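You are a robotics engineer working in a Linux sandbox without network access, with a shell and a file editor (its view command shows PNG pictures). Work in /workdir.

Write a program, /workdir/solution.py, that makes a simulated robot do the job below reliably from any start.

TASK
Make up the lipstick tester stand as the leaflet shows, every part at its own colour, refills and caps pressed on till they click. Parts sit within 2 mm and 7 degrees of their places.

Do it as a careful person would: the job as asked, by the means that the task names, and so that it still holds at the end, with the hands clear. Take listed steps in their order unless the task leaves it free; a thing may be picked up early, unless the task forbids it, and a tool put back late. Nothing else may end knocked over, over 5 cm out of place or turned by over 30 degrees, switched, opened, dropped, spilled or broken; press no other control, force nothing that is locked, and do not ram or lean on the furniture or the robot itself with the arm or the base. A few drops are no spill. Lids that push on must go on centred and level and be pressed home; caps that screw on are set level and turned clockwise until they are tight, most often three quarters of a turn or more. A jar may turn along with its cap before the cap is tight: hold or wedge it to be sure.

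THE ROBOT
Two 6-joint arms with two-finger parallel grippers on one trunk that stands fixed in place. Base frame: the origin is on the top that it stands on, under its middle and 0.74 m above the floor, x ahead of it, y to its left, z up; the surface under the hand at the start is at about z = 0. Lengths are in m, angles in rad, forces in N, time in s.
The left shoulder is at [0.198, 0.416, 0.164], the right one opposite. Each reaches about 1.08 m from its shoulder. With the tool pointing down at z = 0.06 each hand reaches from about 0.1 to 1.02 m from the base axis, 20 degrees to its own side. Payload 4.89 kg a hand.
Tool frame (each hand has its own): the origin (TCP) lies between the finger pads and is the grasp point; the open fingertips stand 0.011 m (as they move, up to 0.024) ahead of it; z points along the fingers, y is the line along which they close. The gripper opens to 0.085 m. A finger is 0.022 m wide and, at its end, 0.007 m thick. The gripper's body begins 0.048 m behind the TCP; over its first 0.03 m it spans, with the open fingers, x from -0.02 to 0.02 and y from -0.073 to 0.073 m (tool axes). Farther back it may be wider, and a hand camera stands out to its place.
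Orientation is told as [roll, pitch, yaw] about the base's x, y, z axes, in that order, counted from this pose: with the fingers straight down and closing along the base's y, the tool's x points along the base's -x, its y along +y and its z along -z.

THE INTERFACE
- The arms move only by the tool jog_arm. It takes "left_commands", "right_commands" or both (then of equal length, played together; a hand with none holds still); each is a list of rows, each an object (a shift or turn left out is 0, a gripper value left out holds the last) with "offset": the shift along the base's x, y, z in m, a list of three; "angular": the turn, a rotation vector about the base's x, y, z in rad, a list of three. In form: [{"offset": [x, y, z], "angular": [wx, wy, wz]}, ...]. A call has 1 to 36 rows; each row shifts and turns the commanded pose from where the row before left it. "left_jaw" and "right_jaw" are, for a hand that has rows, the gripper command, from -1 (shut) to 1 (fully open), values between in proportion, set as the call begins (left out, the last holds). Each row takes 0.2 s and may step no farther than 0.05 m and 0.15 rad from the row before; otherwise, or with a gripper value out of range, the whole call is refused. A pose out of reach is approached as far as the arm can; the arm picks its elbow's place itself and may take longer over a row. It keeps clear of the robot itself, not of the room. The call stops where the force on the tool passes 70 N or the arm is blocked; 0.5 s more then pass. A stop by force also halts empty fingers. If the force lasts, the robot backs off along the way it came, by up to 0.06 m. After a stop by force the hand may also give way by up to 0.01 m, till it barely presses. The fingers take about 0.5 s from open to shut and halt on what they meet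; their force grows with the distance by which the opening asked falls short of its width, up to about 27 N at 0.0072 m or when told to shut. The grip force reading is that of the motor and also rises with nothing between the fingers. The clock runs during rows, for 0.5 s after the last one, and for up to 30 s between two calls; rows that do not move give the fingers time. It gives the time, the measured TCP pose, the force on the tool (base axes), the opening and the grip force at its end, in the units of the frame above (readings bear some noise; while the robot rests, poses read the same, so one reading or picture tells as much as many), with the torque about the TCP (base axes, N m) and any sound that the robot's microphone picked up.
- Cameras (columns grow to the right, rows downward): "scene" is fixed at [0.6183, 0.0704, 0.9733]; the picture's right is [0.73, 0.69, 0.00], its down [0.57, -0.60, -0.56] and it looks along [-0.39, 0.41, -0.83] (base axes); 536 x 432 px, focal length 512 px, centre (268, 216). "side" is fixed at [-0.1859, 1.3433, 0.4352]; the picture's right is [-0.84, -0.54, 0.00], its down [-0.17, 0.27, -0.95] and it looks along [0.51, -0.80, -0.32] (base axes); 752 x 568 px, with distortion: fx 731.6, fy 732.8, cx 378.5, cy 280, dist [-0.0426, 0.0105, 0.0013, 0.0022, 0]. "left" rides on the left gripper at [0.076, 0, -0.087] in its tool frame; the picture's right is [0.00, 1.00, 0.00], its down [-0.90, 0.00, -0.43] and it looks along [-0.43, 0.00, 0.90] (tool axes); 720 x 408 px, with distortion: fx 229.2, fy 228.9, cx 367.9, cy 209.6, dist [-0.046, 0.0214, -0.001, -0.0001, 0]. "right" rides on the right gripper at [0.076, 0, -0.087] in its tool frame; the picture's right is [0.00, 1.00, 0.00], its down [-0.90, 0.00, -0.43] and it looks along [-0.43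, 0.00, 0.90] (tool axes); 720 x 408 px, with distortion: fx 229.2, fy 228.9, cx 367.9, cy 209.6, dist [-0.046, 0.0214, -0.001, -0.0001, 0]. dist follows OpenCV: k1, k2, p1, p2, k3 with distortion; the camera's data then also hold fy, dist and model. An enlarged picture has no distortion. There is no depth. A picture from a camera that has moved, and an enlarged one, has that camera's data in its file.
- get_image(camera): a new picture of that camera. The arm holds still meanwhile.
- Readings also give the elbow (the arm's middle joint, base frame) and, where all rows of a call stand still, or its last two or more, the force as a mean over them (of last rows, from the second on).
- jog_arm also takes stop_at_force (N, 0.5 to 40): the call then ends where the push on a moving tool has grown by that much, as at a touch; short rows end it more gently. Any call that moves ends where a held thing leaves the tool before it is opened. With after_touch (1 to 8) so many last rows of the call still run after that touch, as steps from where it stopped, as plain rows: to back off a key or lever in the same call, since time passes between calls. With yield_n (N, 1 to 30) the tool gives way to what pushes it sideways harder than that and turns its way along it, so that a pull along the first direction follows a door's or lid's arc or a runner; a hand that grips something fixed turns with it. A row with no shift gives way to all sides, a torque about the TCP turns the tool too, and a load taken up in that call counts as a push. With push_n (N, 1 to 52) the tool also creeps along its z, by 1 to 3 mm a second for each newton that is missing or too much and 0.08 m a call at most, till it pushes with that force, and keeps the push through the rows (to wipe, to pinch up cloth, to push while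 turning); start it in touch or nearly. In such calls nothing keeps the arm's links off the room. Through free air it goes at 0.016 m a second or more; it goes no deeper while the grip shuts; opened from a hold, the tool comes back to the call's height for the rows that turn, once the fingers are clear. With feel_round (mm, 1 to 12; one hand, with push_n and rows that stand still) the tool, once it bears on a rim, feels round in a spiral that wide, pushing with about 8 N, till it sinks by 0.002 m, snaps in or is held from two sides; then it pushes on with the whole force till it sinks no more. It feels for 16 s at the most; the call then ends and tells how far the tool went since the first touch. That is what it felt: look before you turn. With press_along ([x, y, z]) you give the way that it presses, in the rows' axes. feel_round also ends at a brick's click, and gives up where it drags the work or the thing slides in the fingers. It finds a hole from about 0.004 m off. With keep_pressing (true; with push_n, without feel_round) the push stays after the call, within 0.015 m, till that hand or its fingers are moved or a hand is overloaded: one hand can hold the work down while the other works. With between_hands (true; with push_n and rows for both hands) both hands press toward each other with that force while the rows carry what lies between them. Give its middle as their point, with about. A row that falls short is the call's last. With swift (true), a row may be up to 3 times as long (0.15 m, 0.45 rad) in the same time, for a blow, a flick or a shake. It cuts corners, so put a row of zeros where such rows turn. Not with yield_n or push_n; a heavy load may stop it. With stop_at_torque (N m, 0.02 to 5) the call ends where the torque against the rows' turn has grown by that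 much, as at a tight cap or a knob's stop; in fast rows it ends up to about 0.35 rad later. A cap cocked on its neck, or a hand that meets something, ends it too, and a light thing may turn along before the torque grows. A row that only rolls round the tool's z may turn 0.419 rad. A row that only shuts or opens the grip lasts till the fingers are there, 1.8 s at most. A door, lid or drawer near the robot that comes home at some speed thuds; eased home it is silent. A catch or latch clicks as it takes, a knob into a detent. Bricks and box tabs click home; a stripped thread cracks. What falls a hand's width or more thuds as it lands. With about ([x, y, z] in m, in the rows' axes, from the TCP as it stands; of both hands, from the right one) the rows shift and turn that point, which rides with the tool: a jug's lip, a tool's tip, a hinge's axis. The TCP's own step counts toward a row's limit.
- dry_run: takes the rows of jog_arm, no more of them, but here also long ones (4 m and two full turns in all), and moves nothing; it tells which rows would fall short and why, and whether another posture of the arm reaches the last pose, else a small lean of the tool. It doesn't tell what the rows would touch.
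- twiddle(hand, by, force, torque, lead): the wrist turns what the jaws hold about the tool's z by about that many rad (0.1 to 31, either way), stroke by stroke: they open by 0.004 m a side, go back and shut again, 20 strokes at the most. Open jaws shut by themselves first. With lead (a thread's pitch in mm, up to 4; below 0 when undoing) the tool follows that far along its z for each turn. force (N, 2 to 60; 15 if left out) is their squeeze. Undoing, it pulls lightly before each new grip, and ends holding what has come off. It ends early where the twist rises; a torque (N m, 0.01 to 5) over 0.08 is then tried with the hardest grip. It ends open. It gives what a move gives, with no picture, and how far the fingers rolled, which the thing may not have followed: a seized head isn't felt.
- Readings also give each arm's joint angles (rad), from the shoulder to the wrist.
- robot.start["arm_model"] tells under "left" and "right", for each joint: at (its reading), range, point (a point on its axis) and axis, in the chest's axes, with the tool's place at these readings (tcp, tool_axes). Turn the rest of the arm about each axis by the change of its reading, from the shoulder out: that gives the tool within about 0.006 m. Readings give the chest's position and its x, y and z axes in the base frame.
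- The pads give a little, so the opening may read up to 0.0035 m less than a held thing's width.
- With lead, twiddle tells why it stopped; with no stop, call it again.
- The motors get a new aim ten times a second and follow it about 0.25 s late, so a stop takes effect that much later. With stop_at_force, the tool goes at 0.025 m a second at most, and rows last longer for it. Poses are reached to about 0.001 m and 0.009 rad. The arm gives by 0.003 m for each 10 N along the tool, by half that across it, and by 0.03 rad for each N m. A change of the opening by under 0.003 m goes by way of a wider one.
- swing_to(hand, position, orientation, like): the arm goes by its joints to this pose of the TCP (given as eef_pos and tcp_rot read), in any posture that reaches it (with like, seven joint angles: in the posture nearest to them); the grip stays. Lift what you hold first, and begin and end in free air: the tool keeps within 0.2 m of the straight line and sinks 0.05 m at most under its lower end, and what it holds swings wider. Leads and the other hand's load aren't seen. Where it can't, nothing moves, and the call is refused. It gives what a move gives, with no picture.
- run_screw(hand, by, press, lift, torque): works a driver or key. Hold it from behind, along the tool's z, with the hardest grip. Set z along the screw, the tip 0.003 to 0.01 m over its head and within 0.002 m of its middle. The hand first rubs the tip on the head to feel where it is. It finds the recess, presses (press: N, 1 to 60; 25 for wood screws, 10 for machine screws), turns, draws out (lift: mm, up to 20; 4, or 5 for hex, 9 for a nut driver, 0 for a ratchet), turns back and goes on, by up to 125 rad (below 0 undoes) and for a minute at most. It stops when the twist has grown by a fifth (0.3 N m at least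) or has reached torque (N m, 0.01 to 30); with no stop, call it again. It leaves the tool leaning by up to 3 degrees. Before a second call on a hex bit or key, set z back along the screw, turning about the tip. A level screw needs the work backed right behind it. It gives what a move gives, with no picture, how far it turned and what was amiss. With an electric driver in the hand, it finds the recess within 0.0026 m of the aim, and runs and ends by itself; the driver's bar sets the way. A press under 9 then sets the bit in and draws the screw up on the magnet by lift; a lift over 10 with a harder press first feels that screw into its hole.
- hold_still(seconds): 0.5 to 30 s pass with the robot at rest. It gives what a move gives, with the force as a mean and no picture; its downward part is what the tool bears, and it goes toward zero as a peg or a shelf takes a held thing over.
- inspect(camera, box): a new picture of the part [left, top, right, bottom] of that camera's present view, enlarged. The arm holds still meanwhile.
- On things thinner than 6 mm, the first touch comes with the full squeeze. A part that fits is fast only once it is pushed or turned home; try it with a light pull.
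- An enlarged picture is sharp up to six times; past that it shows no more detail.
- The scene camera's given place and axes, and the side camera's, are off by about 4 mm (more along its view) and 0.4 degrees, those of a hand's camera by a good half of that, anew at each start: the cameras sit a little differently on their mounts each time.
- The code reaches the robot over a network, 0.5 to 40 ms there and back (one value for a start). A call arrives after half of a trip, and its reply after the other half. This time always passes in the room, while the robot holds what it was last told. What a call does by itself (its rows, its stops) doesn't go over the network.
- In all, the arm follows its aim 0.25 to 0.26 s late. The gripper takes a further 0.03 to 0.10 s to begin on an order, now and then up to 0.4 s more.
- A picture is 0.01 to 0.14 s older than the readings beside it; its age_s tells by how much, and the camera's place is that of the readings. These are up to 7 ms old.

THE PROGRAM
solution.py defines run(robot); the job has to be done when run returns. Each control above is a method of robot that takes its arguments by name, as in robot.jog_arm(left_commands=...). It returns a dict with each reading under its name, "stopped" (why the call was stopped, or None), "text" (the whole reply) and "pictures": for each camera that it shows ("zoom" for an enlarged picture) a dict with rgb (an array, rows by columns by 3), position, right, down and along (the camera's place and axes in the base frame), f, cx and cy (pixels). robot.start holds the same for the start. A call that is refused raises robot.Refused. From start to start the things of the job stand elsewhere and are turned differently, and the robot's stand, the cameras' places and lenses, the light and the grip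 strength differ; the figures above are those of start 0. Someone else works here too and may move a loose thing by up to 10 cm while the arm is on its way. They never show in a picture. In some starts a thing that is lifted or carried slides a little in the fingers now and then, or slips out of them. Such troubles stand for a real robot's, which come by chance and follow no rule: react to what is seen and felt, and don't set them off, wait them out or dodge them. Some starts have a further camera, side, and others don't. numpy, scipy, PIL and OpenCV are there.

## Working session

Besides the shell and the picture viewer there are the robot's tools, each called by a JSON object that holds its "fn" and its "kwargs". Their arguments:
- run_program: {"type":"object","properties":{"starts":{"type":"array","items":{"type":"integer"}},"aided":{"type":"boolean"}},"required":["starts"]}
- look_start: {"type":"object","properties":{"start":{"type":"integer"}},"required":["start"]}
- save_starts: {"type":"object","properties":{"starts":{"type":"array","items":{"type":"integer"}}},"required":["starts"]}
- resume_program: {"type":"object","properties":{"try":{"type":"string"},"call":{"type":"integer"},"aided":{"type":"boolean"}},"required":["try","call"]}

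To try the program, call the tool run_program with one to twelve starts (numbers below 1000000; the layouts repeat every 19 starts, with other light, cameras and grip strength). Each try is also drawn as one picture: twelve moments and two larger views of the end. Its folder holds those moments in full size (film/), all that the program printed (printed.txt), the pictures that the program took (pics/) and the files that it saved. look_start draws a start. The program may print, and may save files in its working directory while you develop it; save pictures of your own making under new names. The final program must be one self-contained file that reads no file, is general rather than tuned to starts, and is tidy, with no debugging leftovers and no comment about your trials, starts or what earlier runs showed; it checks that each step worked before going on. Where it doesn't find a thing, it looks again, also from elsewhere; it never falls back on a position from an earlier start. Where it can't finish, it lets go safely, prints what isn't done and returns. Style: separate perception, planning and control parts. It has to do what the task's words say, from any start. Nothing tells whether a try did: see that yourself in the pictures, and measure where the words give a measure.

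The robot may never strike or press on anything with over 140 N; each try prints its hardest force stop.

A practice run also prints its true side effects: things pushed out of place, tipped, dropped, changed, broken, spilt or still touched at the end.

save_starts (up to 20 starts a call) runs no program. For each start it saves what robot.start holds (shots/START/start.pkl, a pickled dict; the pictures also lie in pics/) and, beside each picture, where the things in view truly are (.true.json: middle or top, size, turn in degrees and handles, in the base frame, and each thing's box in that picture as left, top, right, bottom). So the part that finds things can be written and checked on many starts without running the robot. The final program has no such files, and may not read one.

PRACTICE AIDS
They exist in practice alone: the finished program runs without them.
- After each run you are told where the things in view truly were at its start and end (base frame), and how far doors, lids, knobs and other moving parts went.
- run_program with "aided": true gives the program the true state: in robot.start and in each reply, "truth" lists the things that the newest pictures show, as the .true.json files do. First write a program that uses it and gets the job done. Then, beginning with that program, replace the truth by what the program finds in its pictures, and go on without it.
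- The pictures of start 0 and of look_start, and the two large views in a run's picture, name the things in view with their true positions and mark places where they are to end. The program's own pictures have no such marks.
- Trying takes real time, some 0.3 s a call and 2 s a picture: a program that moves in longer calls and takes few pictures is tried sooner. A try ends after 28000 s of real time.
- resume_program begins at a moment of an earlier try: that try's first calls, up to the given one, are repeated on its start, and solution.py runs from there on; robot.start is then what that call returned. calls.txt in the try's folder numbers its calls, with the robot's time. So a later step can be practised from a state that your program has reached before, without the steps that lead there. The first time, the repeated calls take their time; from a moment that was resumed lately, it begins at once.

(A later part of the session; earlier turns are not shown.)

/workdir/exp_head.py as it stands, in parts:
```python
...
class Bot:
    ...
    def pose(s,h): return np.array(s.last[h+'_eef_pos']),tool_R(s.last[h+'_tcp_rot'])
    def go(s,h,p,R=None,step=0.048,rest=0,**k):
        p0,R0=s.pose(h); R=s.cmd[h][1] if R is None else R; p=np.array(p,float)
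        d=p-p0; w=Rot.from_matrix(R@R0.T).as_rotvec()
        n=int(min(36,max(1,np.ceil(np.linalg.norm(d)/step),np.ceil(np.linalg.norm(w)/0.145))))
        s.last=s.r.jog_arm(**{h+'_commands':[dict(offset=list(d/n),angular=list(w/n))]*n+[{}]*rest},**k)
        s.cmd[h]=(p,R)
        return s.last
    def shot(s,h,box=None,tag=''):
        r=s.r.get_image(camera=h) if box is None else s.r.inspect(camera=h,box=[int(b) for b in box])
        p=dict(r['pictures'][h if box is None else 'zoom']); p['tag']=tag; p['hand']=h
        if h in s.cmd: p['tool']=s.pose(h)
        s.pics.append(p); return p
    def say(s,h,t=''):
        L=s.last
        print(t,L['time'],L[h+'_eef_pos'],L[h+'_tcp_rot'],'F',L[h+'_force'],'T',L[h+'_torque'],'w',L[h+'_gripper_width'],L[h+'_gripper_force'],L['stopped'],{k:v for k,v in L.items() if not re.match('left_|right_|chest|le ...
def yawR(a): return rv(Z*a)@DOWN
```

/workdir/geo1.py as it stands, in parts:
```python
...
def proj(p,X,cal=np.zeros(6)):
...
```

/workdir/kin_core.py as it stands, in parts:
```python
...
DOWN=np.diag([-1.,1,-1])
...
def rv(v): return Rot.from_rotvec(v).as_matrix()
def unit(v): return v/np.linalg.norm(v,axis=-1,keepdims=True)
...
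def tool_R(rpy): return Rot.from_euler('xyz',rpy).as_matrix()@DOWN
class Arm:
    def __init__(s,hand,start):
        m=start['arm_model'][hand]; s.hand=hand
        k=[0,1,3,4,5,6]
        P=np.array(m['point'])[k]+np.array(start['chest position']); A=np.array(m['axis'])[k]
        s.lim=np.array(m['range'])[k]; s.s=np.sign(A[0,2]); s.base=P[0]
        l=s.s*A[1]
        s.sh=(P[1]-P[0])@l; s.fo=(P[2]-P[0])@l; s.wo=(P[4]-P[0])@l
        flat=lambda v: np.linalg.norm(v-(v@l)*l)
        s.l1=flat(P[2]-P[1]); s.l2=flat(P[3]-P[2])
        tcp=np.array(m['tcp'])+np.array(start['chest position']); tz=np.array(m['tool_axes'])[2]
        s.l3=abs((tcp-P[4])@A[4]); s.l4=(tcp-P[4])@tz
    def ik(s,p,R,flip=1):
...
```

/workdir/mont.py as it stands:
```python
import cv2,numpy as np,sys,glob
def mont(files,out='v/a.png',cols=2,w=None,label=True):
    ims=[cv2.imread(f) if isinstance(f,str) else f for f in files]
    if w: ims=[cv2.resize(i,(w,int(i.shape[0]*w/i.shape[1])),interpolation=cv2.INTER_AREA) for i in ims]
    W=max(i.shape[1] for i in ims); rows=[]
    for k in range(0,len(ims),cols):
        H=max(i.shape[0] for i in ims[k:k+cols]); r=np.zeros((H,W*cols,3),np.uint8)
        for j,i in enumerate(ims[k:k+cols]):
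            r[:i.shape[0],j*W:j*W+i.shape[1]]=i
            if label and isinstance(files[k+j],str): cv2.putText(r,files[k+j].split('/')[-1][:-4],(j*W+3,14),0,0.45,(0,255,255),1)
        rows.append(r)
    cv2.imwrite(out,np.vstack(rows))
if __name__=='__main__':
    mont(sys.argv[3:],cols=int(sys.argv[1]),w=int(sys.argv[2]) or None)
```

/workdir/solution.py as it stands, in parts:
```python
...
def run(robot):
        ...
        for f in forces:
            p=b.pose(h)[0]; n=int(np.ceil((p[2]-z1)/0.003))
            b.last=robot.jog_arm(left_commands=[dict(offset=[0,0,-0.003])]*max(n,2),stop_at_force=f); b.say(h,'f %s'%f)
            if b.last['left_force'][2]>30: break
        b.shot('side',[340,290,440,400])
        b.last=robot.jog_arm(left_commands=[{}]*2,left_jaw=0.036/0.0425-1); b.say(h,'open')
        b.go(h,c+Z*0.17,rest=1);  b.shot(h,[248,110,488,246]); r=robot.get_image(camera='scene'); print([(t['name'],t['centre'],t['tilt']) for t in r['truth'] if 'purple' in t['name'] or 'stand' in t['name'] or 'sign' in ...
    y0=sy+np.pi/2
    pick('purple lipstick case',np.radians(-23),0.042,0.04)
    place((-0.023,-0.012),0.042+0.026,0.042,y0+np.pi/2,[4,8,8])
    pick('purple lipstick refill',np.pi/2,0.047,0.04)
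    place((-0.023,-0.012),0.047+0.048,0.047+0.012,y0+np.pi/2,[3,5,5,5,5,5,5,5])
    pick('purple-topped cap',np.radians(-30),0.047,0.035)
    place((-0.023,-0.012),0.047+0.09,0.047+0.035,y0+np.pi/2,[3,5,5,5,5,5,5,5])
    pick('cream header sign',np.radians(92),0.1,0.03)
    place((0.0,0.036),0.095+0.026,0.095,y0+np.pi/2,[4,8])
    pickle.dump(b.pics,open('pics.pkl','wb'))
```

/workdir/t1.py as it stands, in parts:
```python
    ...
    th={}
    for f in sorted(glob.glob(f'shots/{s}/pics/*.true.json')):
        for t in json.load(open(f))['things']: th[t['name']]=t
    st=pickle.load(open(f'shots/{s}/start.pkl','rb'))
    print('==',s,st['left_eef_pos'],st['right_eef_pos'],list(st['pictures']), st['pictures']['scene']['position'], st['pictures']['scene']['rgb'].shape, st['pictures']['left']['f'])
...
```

View /workdir/v/a.png

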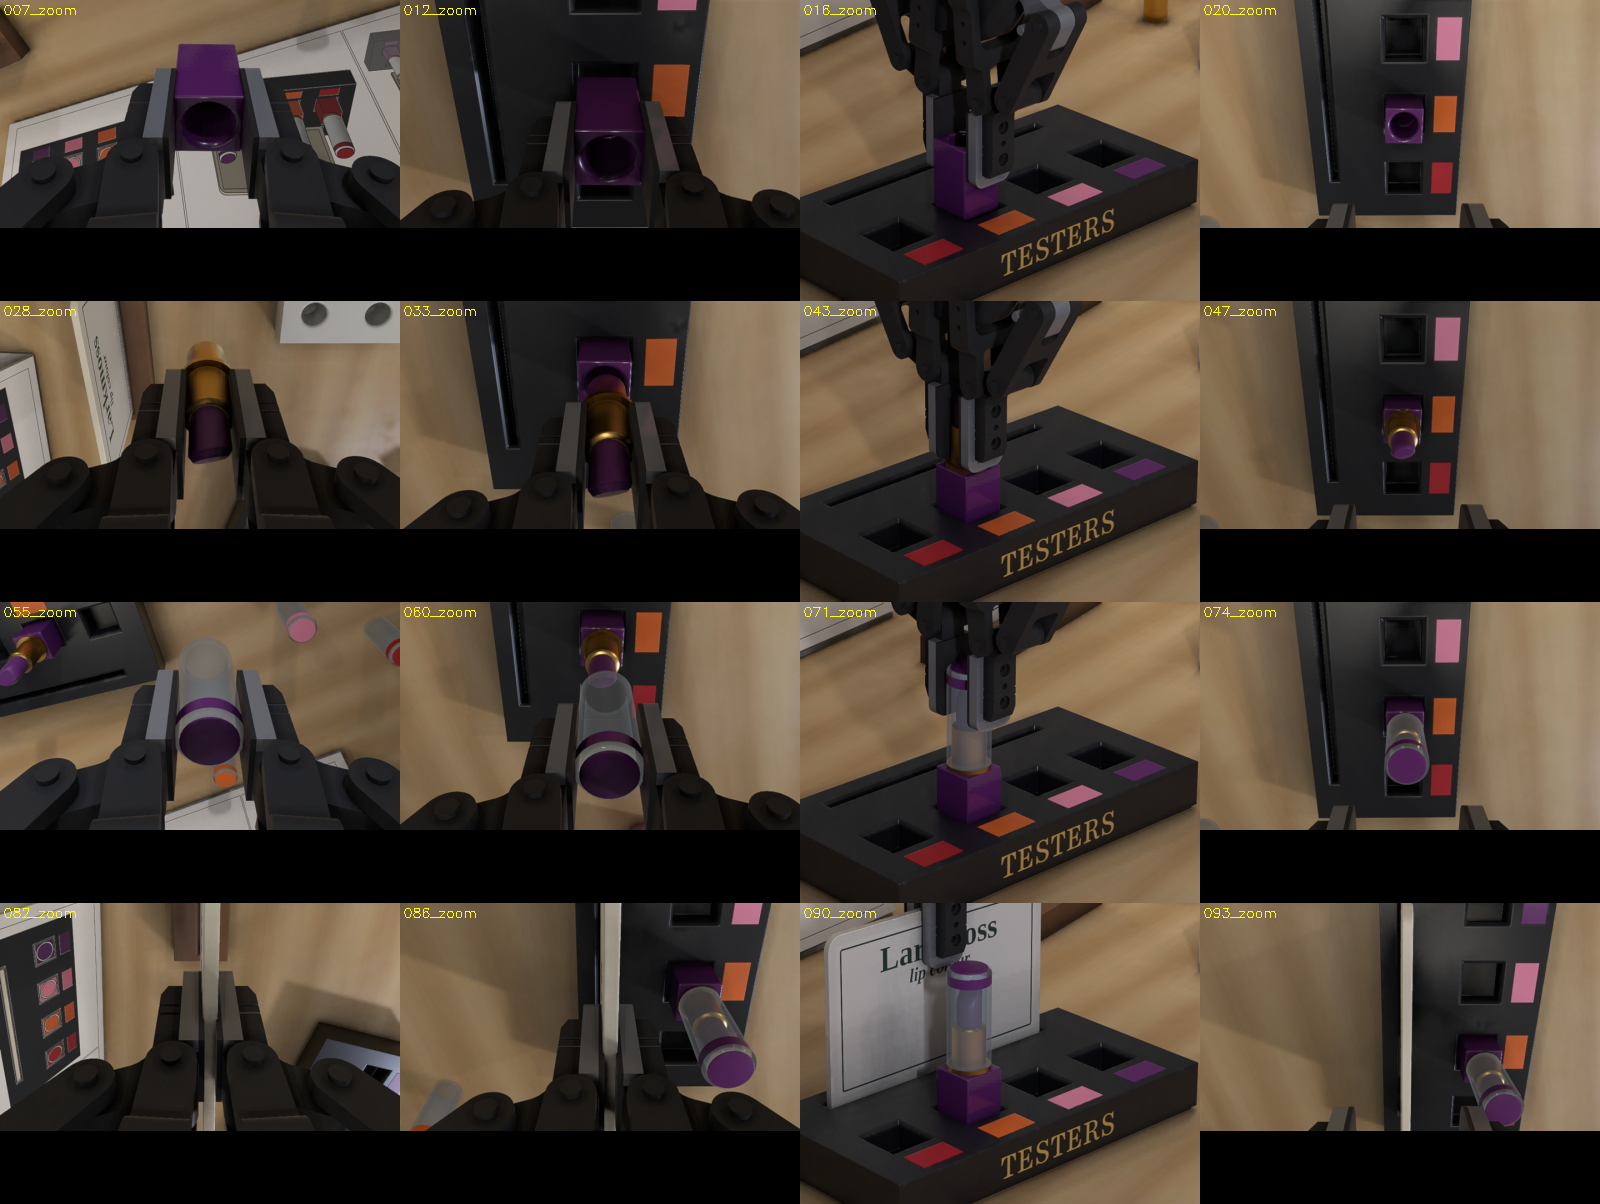

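```bash
cd /workdir; grep heard runs/007_start0/printed.txt | sed 's/stopped in.*got//' ; grep heard runs/006_start0/printed.txt | sed 's/stopped in.*got//'; python3 mont.py 2 0 runs/007_start0/pics/{028,033,055,074}_zoom.png
```

```text
f 3 31.4 [0.2878, 0.6075, 0.076] [0.0, 0.009, 1.309] F [0.0, 0.4, -0.9] T [-0.03, -0.01, 0.03] w 0.0159 26.6  {'heard': 'snap'}
f 5 63.4 [0.2867, 0.6065, 0.0975] [-0.003, 0.003, 1.319] F [0.0, -2.1, -0.7] T [-0.1, 0.02, 0.0] w 0.0207 26.2  {'heard': 'snap'}
```

View /workdir/v/a.png

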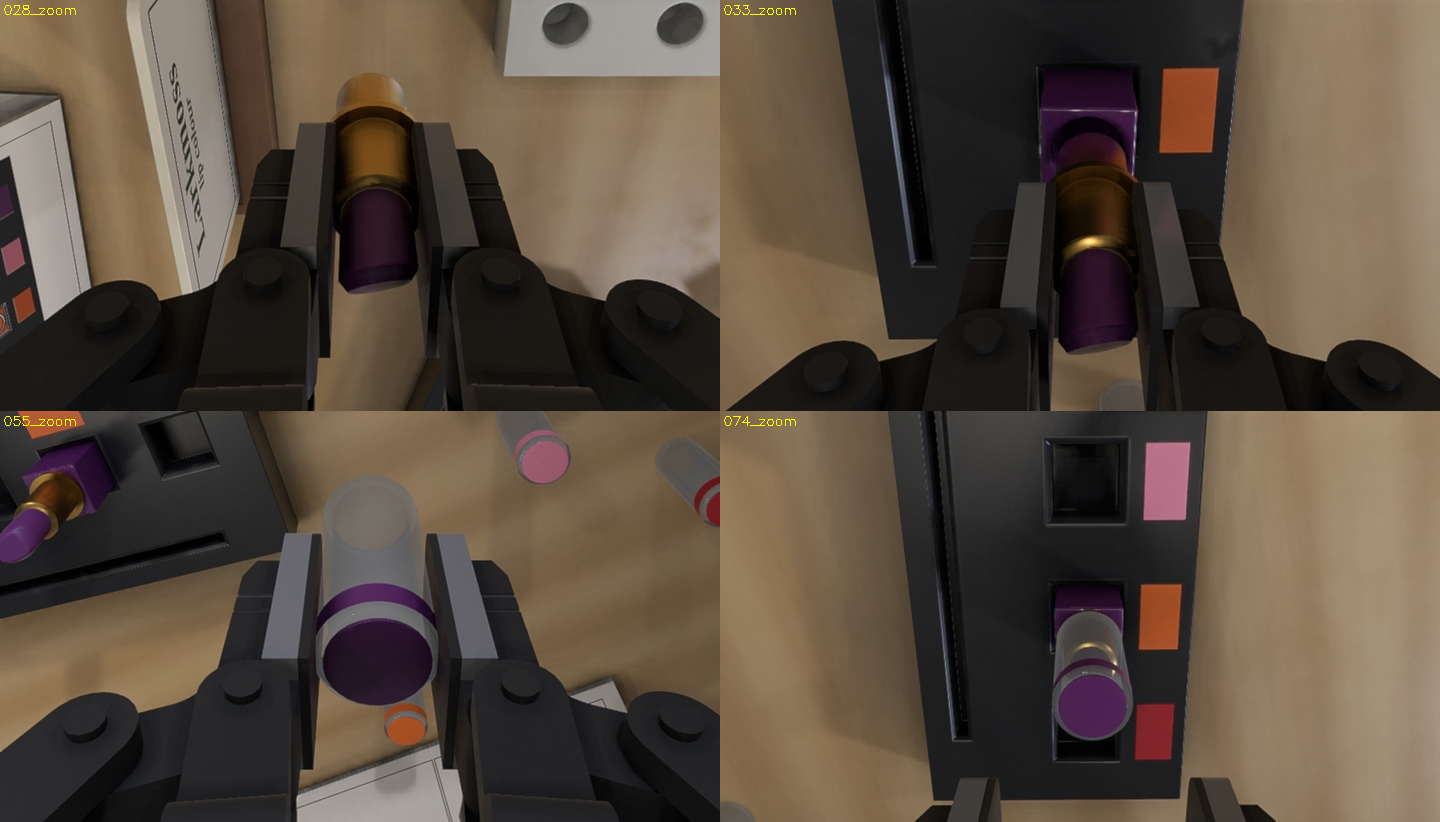

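```bash
cd /workdir; python3 - <<'E'
import pickle,json,glob,numpy as np
from kin_core import *
for s in range(19):
    st=pickle.load(open(f'shots/{s}/start.pkl','rb'))
    th={}
    for f in sorted(glob.glob(f'shots/{s}/pics/*.true.json')):
        for t in json.load(open(f))['things']: th[t['name']]=t
    L=Arm('left',st)
    near=[(round(float(np.hypot(t['centre'][0]-.06,t['centre'][1]-.42)),3),n.replace(' lipstick','')) for n,t in th.items()]
    S=th['black tester stand']; w=[np.array(S['centre'])+rv(Z*np.radians(S['yaw']))@[x,-0.012,0] for x in (-.069,.069)]
    print(s,L.base,Arm('right',st).base[:2],st['pictures']['side']['position'],[n for n in sorted(near) if n[0]<0.19],'well',round(min(np.hypot(p[0]-.06,p[1]-.42) for p in w),3))
E
cat > e1.py <<'E'
def run(robot):
    b=Bot(robot); rng=np.random.default_rng(1); L=b.arm['left']
    base=np.array([0.06,0.42,0]); out=[]
    b.go('right',[0.40,-0.2,0.35],DOWN); b.go('right',[0.36,-0.6,0.35],DOWN,right_jaw=0.032/0.0425-1)
    b.go('left',[0.42,0.6,0.25],DOWN)
    def save(): pickle.dump(out,open('dry.pkl','wb'))
    for w,n in ((0.032,170),(0.018,40)):
        b.last=robot.jog_arm(left_commands=[{}]*2,left_jaw=w/0.0425-1)
        p0,R0=b.pose('left'); az=0.46; rad=np.array([np.cos(az),np.sin(az),0])
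        for i in range(n):
            if i%3:
                z=rng.uniform(0.025,0.06); ta=az+rng.uniform(-.9,.9); tilt=rng.uniform(0.4,1.15); yaw=ta
            else:
                z=rng.uniform(0.045,0.12); ta=az+rng.uniform(-1.3,1.3); tilt=rng.choice([0,0.15,0.3]); yaw=ta+rng.choice([0,np.pi]) if tilt else az+rng.uniform(-1.5,4)
            if yaw>az+3.3: yaw-=2*np.pi
            T=rv(tilt*np.array([-np.sin(ta),np.cos(ta),0])); a=base+0.38*rad+Z*0.25
            rows=[dict(offset=list(a-p0),angular=[0,0,float(yaw)]),dict(offset=[0,0,z-0.25],angular=list(Rot.from_matrix(T).as_rotvec())),dict(offset=list(-0.32*rad))]
            r=robot.dry_run(left_commands=rows)
            out.append(dict(hand='left',w=w,end=base+0.06*rad+Z*z,rad=rad,R=T@rv(Z*yaw)@R0,text=r['text']))
    save()
    p0,R0=b.pose('left')
    for i in range(50):
        ang=rng.uniform(-0.6,1.9); rad=np.array([np.cos(ang),np.sin(ang),0]); z=rng.choice([0.04,0.12,0.22]); yaw=rng.uniform(-2.5,1)
        a=0.3*rad; a[0]=max(a[0],0.02); rad=unit(a)
        if a[1]>0.2: a=a*0.2/a[1]
        mid=np.array([0.4,0.15,0.25])
        rows=[dict(offset=list(mid-p0),angular=[0,0,float(yaw)]),dict(offset=list(a+Z*z-mid)),dict(offset=list(-a))]
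        out.append(dict(hand='pole',w=0.018,end=Z*z,rad=rad,R=rv(Z*yaw)@R0,text=robot.dry_run(left_commands=rows)['text']))
    save()
    b.go('left',[0.25,0.2,0.3],yawR(0)); b.shot('scene'); b.shot('side',[500,0,752,400]); b.shot('left');b.shot('side')
    b.go('left',[0.42,0.6,0.3],yawR(0.5));b.go('left',[0.1,0.8,0.3],yawR(1.5)); b.go('left',[-0.1,0.75,0.3],yawR(2)); b.say('left'); b.shot('scene')
    b.go('right',[0.4,0.1,0.25],DOWN); p0,R0=b.pose('right'); q=b.last['left_joint angles']
    for i in range(50):
        az=rng.uniform(-1.9,-0.2); rad=np.array([np.cos(az),np.sin(az),0]); z=0.045; yaw=rng.uniform(-0.5,3); 
        a=base+0.25*rad+Z*z
        rows=[dict(offset=list(a-p0),angular=[0,0,float(yaw)]),dict(offset=[0,0,0]),dict(offset=list(-0.19*rad))]
        out.append(dict(hand='right',w=0.032,q=q,end=base+0.06*rad+Z*z,rad=rad,R=rv(Z*yaw)@R0,text=robot.dry_run(right_commands=rows)['text']))
    save()
    pickle.dump(b.pics,open('pics.pkl','wb'))
E
cat kin_core.py exp_head.py e1.py > solution.py
```

```text
0 [0.0599 0.42   0.164 ] [ 0.0599 -0.42  ] [-0.1859  1.3433  0.4352] [(0.126, 'red case'), (0.14, 'red refill'), (0.152, 'orange refill')] well 0.225
1 [0.06   0.4201 0.1642] [ 0.06   -0.4199] [-4.0000e-04  3.1100e-02  1.1762e+00] [(0.103, 'orange case')] well 0.181
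2 [0.0602 0.4199 0.1641] [ 0.0602 -0.4201] [-0.4323  1.1259  0.3888] [] well 0.208
3 [0.0601 0.4201 0.1639] [ 0.0601 -0.4199] [-0.0716  1.7301  0.4284] [(0.122, 'orange refill'), (0.151, 'purple refill')] well 0.246
4 [0.0602 0.4201 0.164 ] [ 0.0602 -0.4199] [-0.262   1.6652  0.3939] [(0.141, 'orange refill')] well 0.2
5 [0.06   0.4199 0.164 ] [ 0.06   -0.4201] [ 0.1103 -0.1761  1.0634] [(0.186, 'purple case')] well 0.286
6 [0.0598 0.42   0.164 ] [ 0.0598 -0.42  ] [-0.301   1.3305  0.3572] [(0.151, 'orange refill')] well 0.176
7 [0.0601 0.42   0.164 ] [ 0.0601 -0.42  ] [-0.0797  1.7665  0.4835] [(0.137, 'orange refill'), (0.144, 'red refill')] well 0.254
8 [0.06   0.42   0.1641] [ 0.06 -0.42] [0.4458 1.3764 0.3563] [(0.183, 'orange refill')] well 0.232
9 [0.06   0.42   0.1639] [ 0.06 -0.42] [0.57   1.6761 0.6144] [(0.183, 'orange refill'), (0.184, 'red refill')] well 0.185
10 [0.0599 0.42   0.164 ] [ 0.0599 -0.42  ] [-0.2388  1.7384  0.4406] [(0.13, 'purple case'), (0.16, 'orange refill')] well 0.234
11 [0.0599 0.4199 0.164 ] [ 0.0599 -0.4201] [-0.2533  1.684   0.4638] [(0.171, 'orange case')] well 0.292
12 [0.0599 0.42   0.1641] [ 0.0599 -0.42  ] [-0.2393  1.6912  0.5997] [(0.127, 'orange refill'), (0.157, 'red refill')] well 0.188
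13 [0.0599 0.4199 0.164 ] [ 0.0599 -0.4201] [-0.019   1.3856  0.3832] [(0.158, 'orange refill'), (0.179, 'purple refill')] well 0.245
14 [0.06   0.42   0.1641] [ 0.06 -0.42] [-0.9397  1.1131  0.5852] [(0.118, 'orange refill'), (0.128, 'red refill'), (0.162, 'purple refill')] well 0.255
15 [0.06   0.4199 0.1639] [ 0.06   -0.4201] [-0.0474  1.4069  0.4296] [(0.176, 'red refill')] well 0.257
16 [0.0599 0.42   0.164 ] [ 0.0599 -0.42  ] [-0.1911  1.3898  0.4061] [(0.154, 'orange refill')] well 0.29
17 [0.06   0.4202 0.1641] [ 0.06   -0.4198] [-0.1309  1.7271  0.4574] [(0.127, 'orange refill'), (0.15, 'red refill')] well 0.222
18 [0.06   0.4198 0.1641] [ 0.06   -0.4202] [-0.0886  1.2828  0.4676] [(0.134, 'orange refill')] well 0.196
```

{"fn": "run_program", "kwargs": {"starts": [0], "aided": true}}

```text
start 0: the program ran to its end; ended at 34 s after 325 calls; force stops 0; side effects: none; picture: runs/008_start0/film.png
truly, at the start (base frame, m): black tester stand middle [0.293, 0.58, 0.013], turned -105.0 degrees; red lipstick case middle [0.135, 0.521, 0.018], turned 45.0 degrees; orange lipstick case middle [0.313, 0.858, 0.018], turned 140.0 degrees; pink lipstick case middle [0.297, 0.797, 0.018], turned -73.0 degrees; purple lipstick case middle [0.44, 0.567, 0.018], turned -23.0 degrees; cream header sign middle [0.434, 0.323, 0.055], turned -88.0 degrees; red lipstick refill middle [0.107, 0.288, 0.031], turned -58.0 degrees; red-topped cap middle [0.427, 0.835, 0.024], turned 105.0 degrees; orange lipstick refill middle [0.051, 0.268, 0.009], turned -17.0 degrees; orange-topped cap middle [0.47, 0.665, 0.024], turned 40.0 degrees; pink lipstick refill middle [0.368, 0.187, 0.031], turned 2.0 degrees; pink-topped cap middle [0.371, 0.779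, 0.024], turned 117.0 degrees; purple lipstick refill middle [0.368, 0.258, 0.031], turned -164.0 degrees; purple-topped cap middle [0.306, 0.736, 0.024], turned 80.0 degrees; spray pump middle [0.355, 0.08, 0.057], turned -90.0 degrees; leaflet middle [0.639, -0.025, 0.133], turned -90.0 degrees
truly, at the end (base frame, m): black tester stand middle [0.293, 0.58, 0.013], turned -105.0 degrees; red lipstick case middle [0.135, 0.521, 0.018], turned 45.0 degrees; orange lipstick case middle [0.313, 0.858, 0.018], turned 140.0 degrees; pink lipstick case middle [0.297, 0.797, 0.018], turned -73.0 degrees; purple lipstick case middle [0.44, 0.567, 0.018], turned -23.0 degrees; cream header sign middle [0.434, 0.323, 0.055], turned -88.0 degrees; red lipstick refill middle [0.107, 0.288, 0.031], turned -58.0 degrees; red-topped cap middle [0.427, 0.835, 0.024], turned 105.0 degrees; orange lipstick refill middle [0.051, 0.268, 0.009], turned -17.0 degrees; orange-topped cap middle [0.47, 0.665, 0.024], turned 40.0 degrees; pink lipstick refill middle [0.368, 0.187, 0.031], turned 2.0 degrees; pink-topped cap middle [0.371, 0.779, 0.024], turned 117.0 degrees; purple lipstick refill middle [0.368, 0.258, 0.031], turned -164.0 degrees; purple-topped cap middle [0.306, 0.736, 0.024], turned 80.0 degrees; spray pump middle [0.355, 0.08, 0.057], turned -90.0 degrees; pump holder middle [0.355, 0.08, 0.041], turned -90.0 degrees
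 28.3 [-0.0992, 0.7505, 0.3003] [0.0, -0.006, 2.002] F [0.6, -1.3, 0.6] T [0.04, 0.03, -0.01] w 0.0185 0.1 None {}
```

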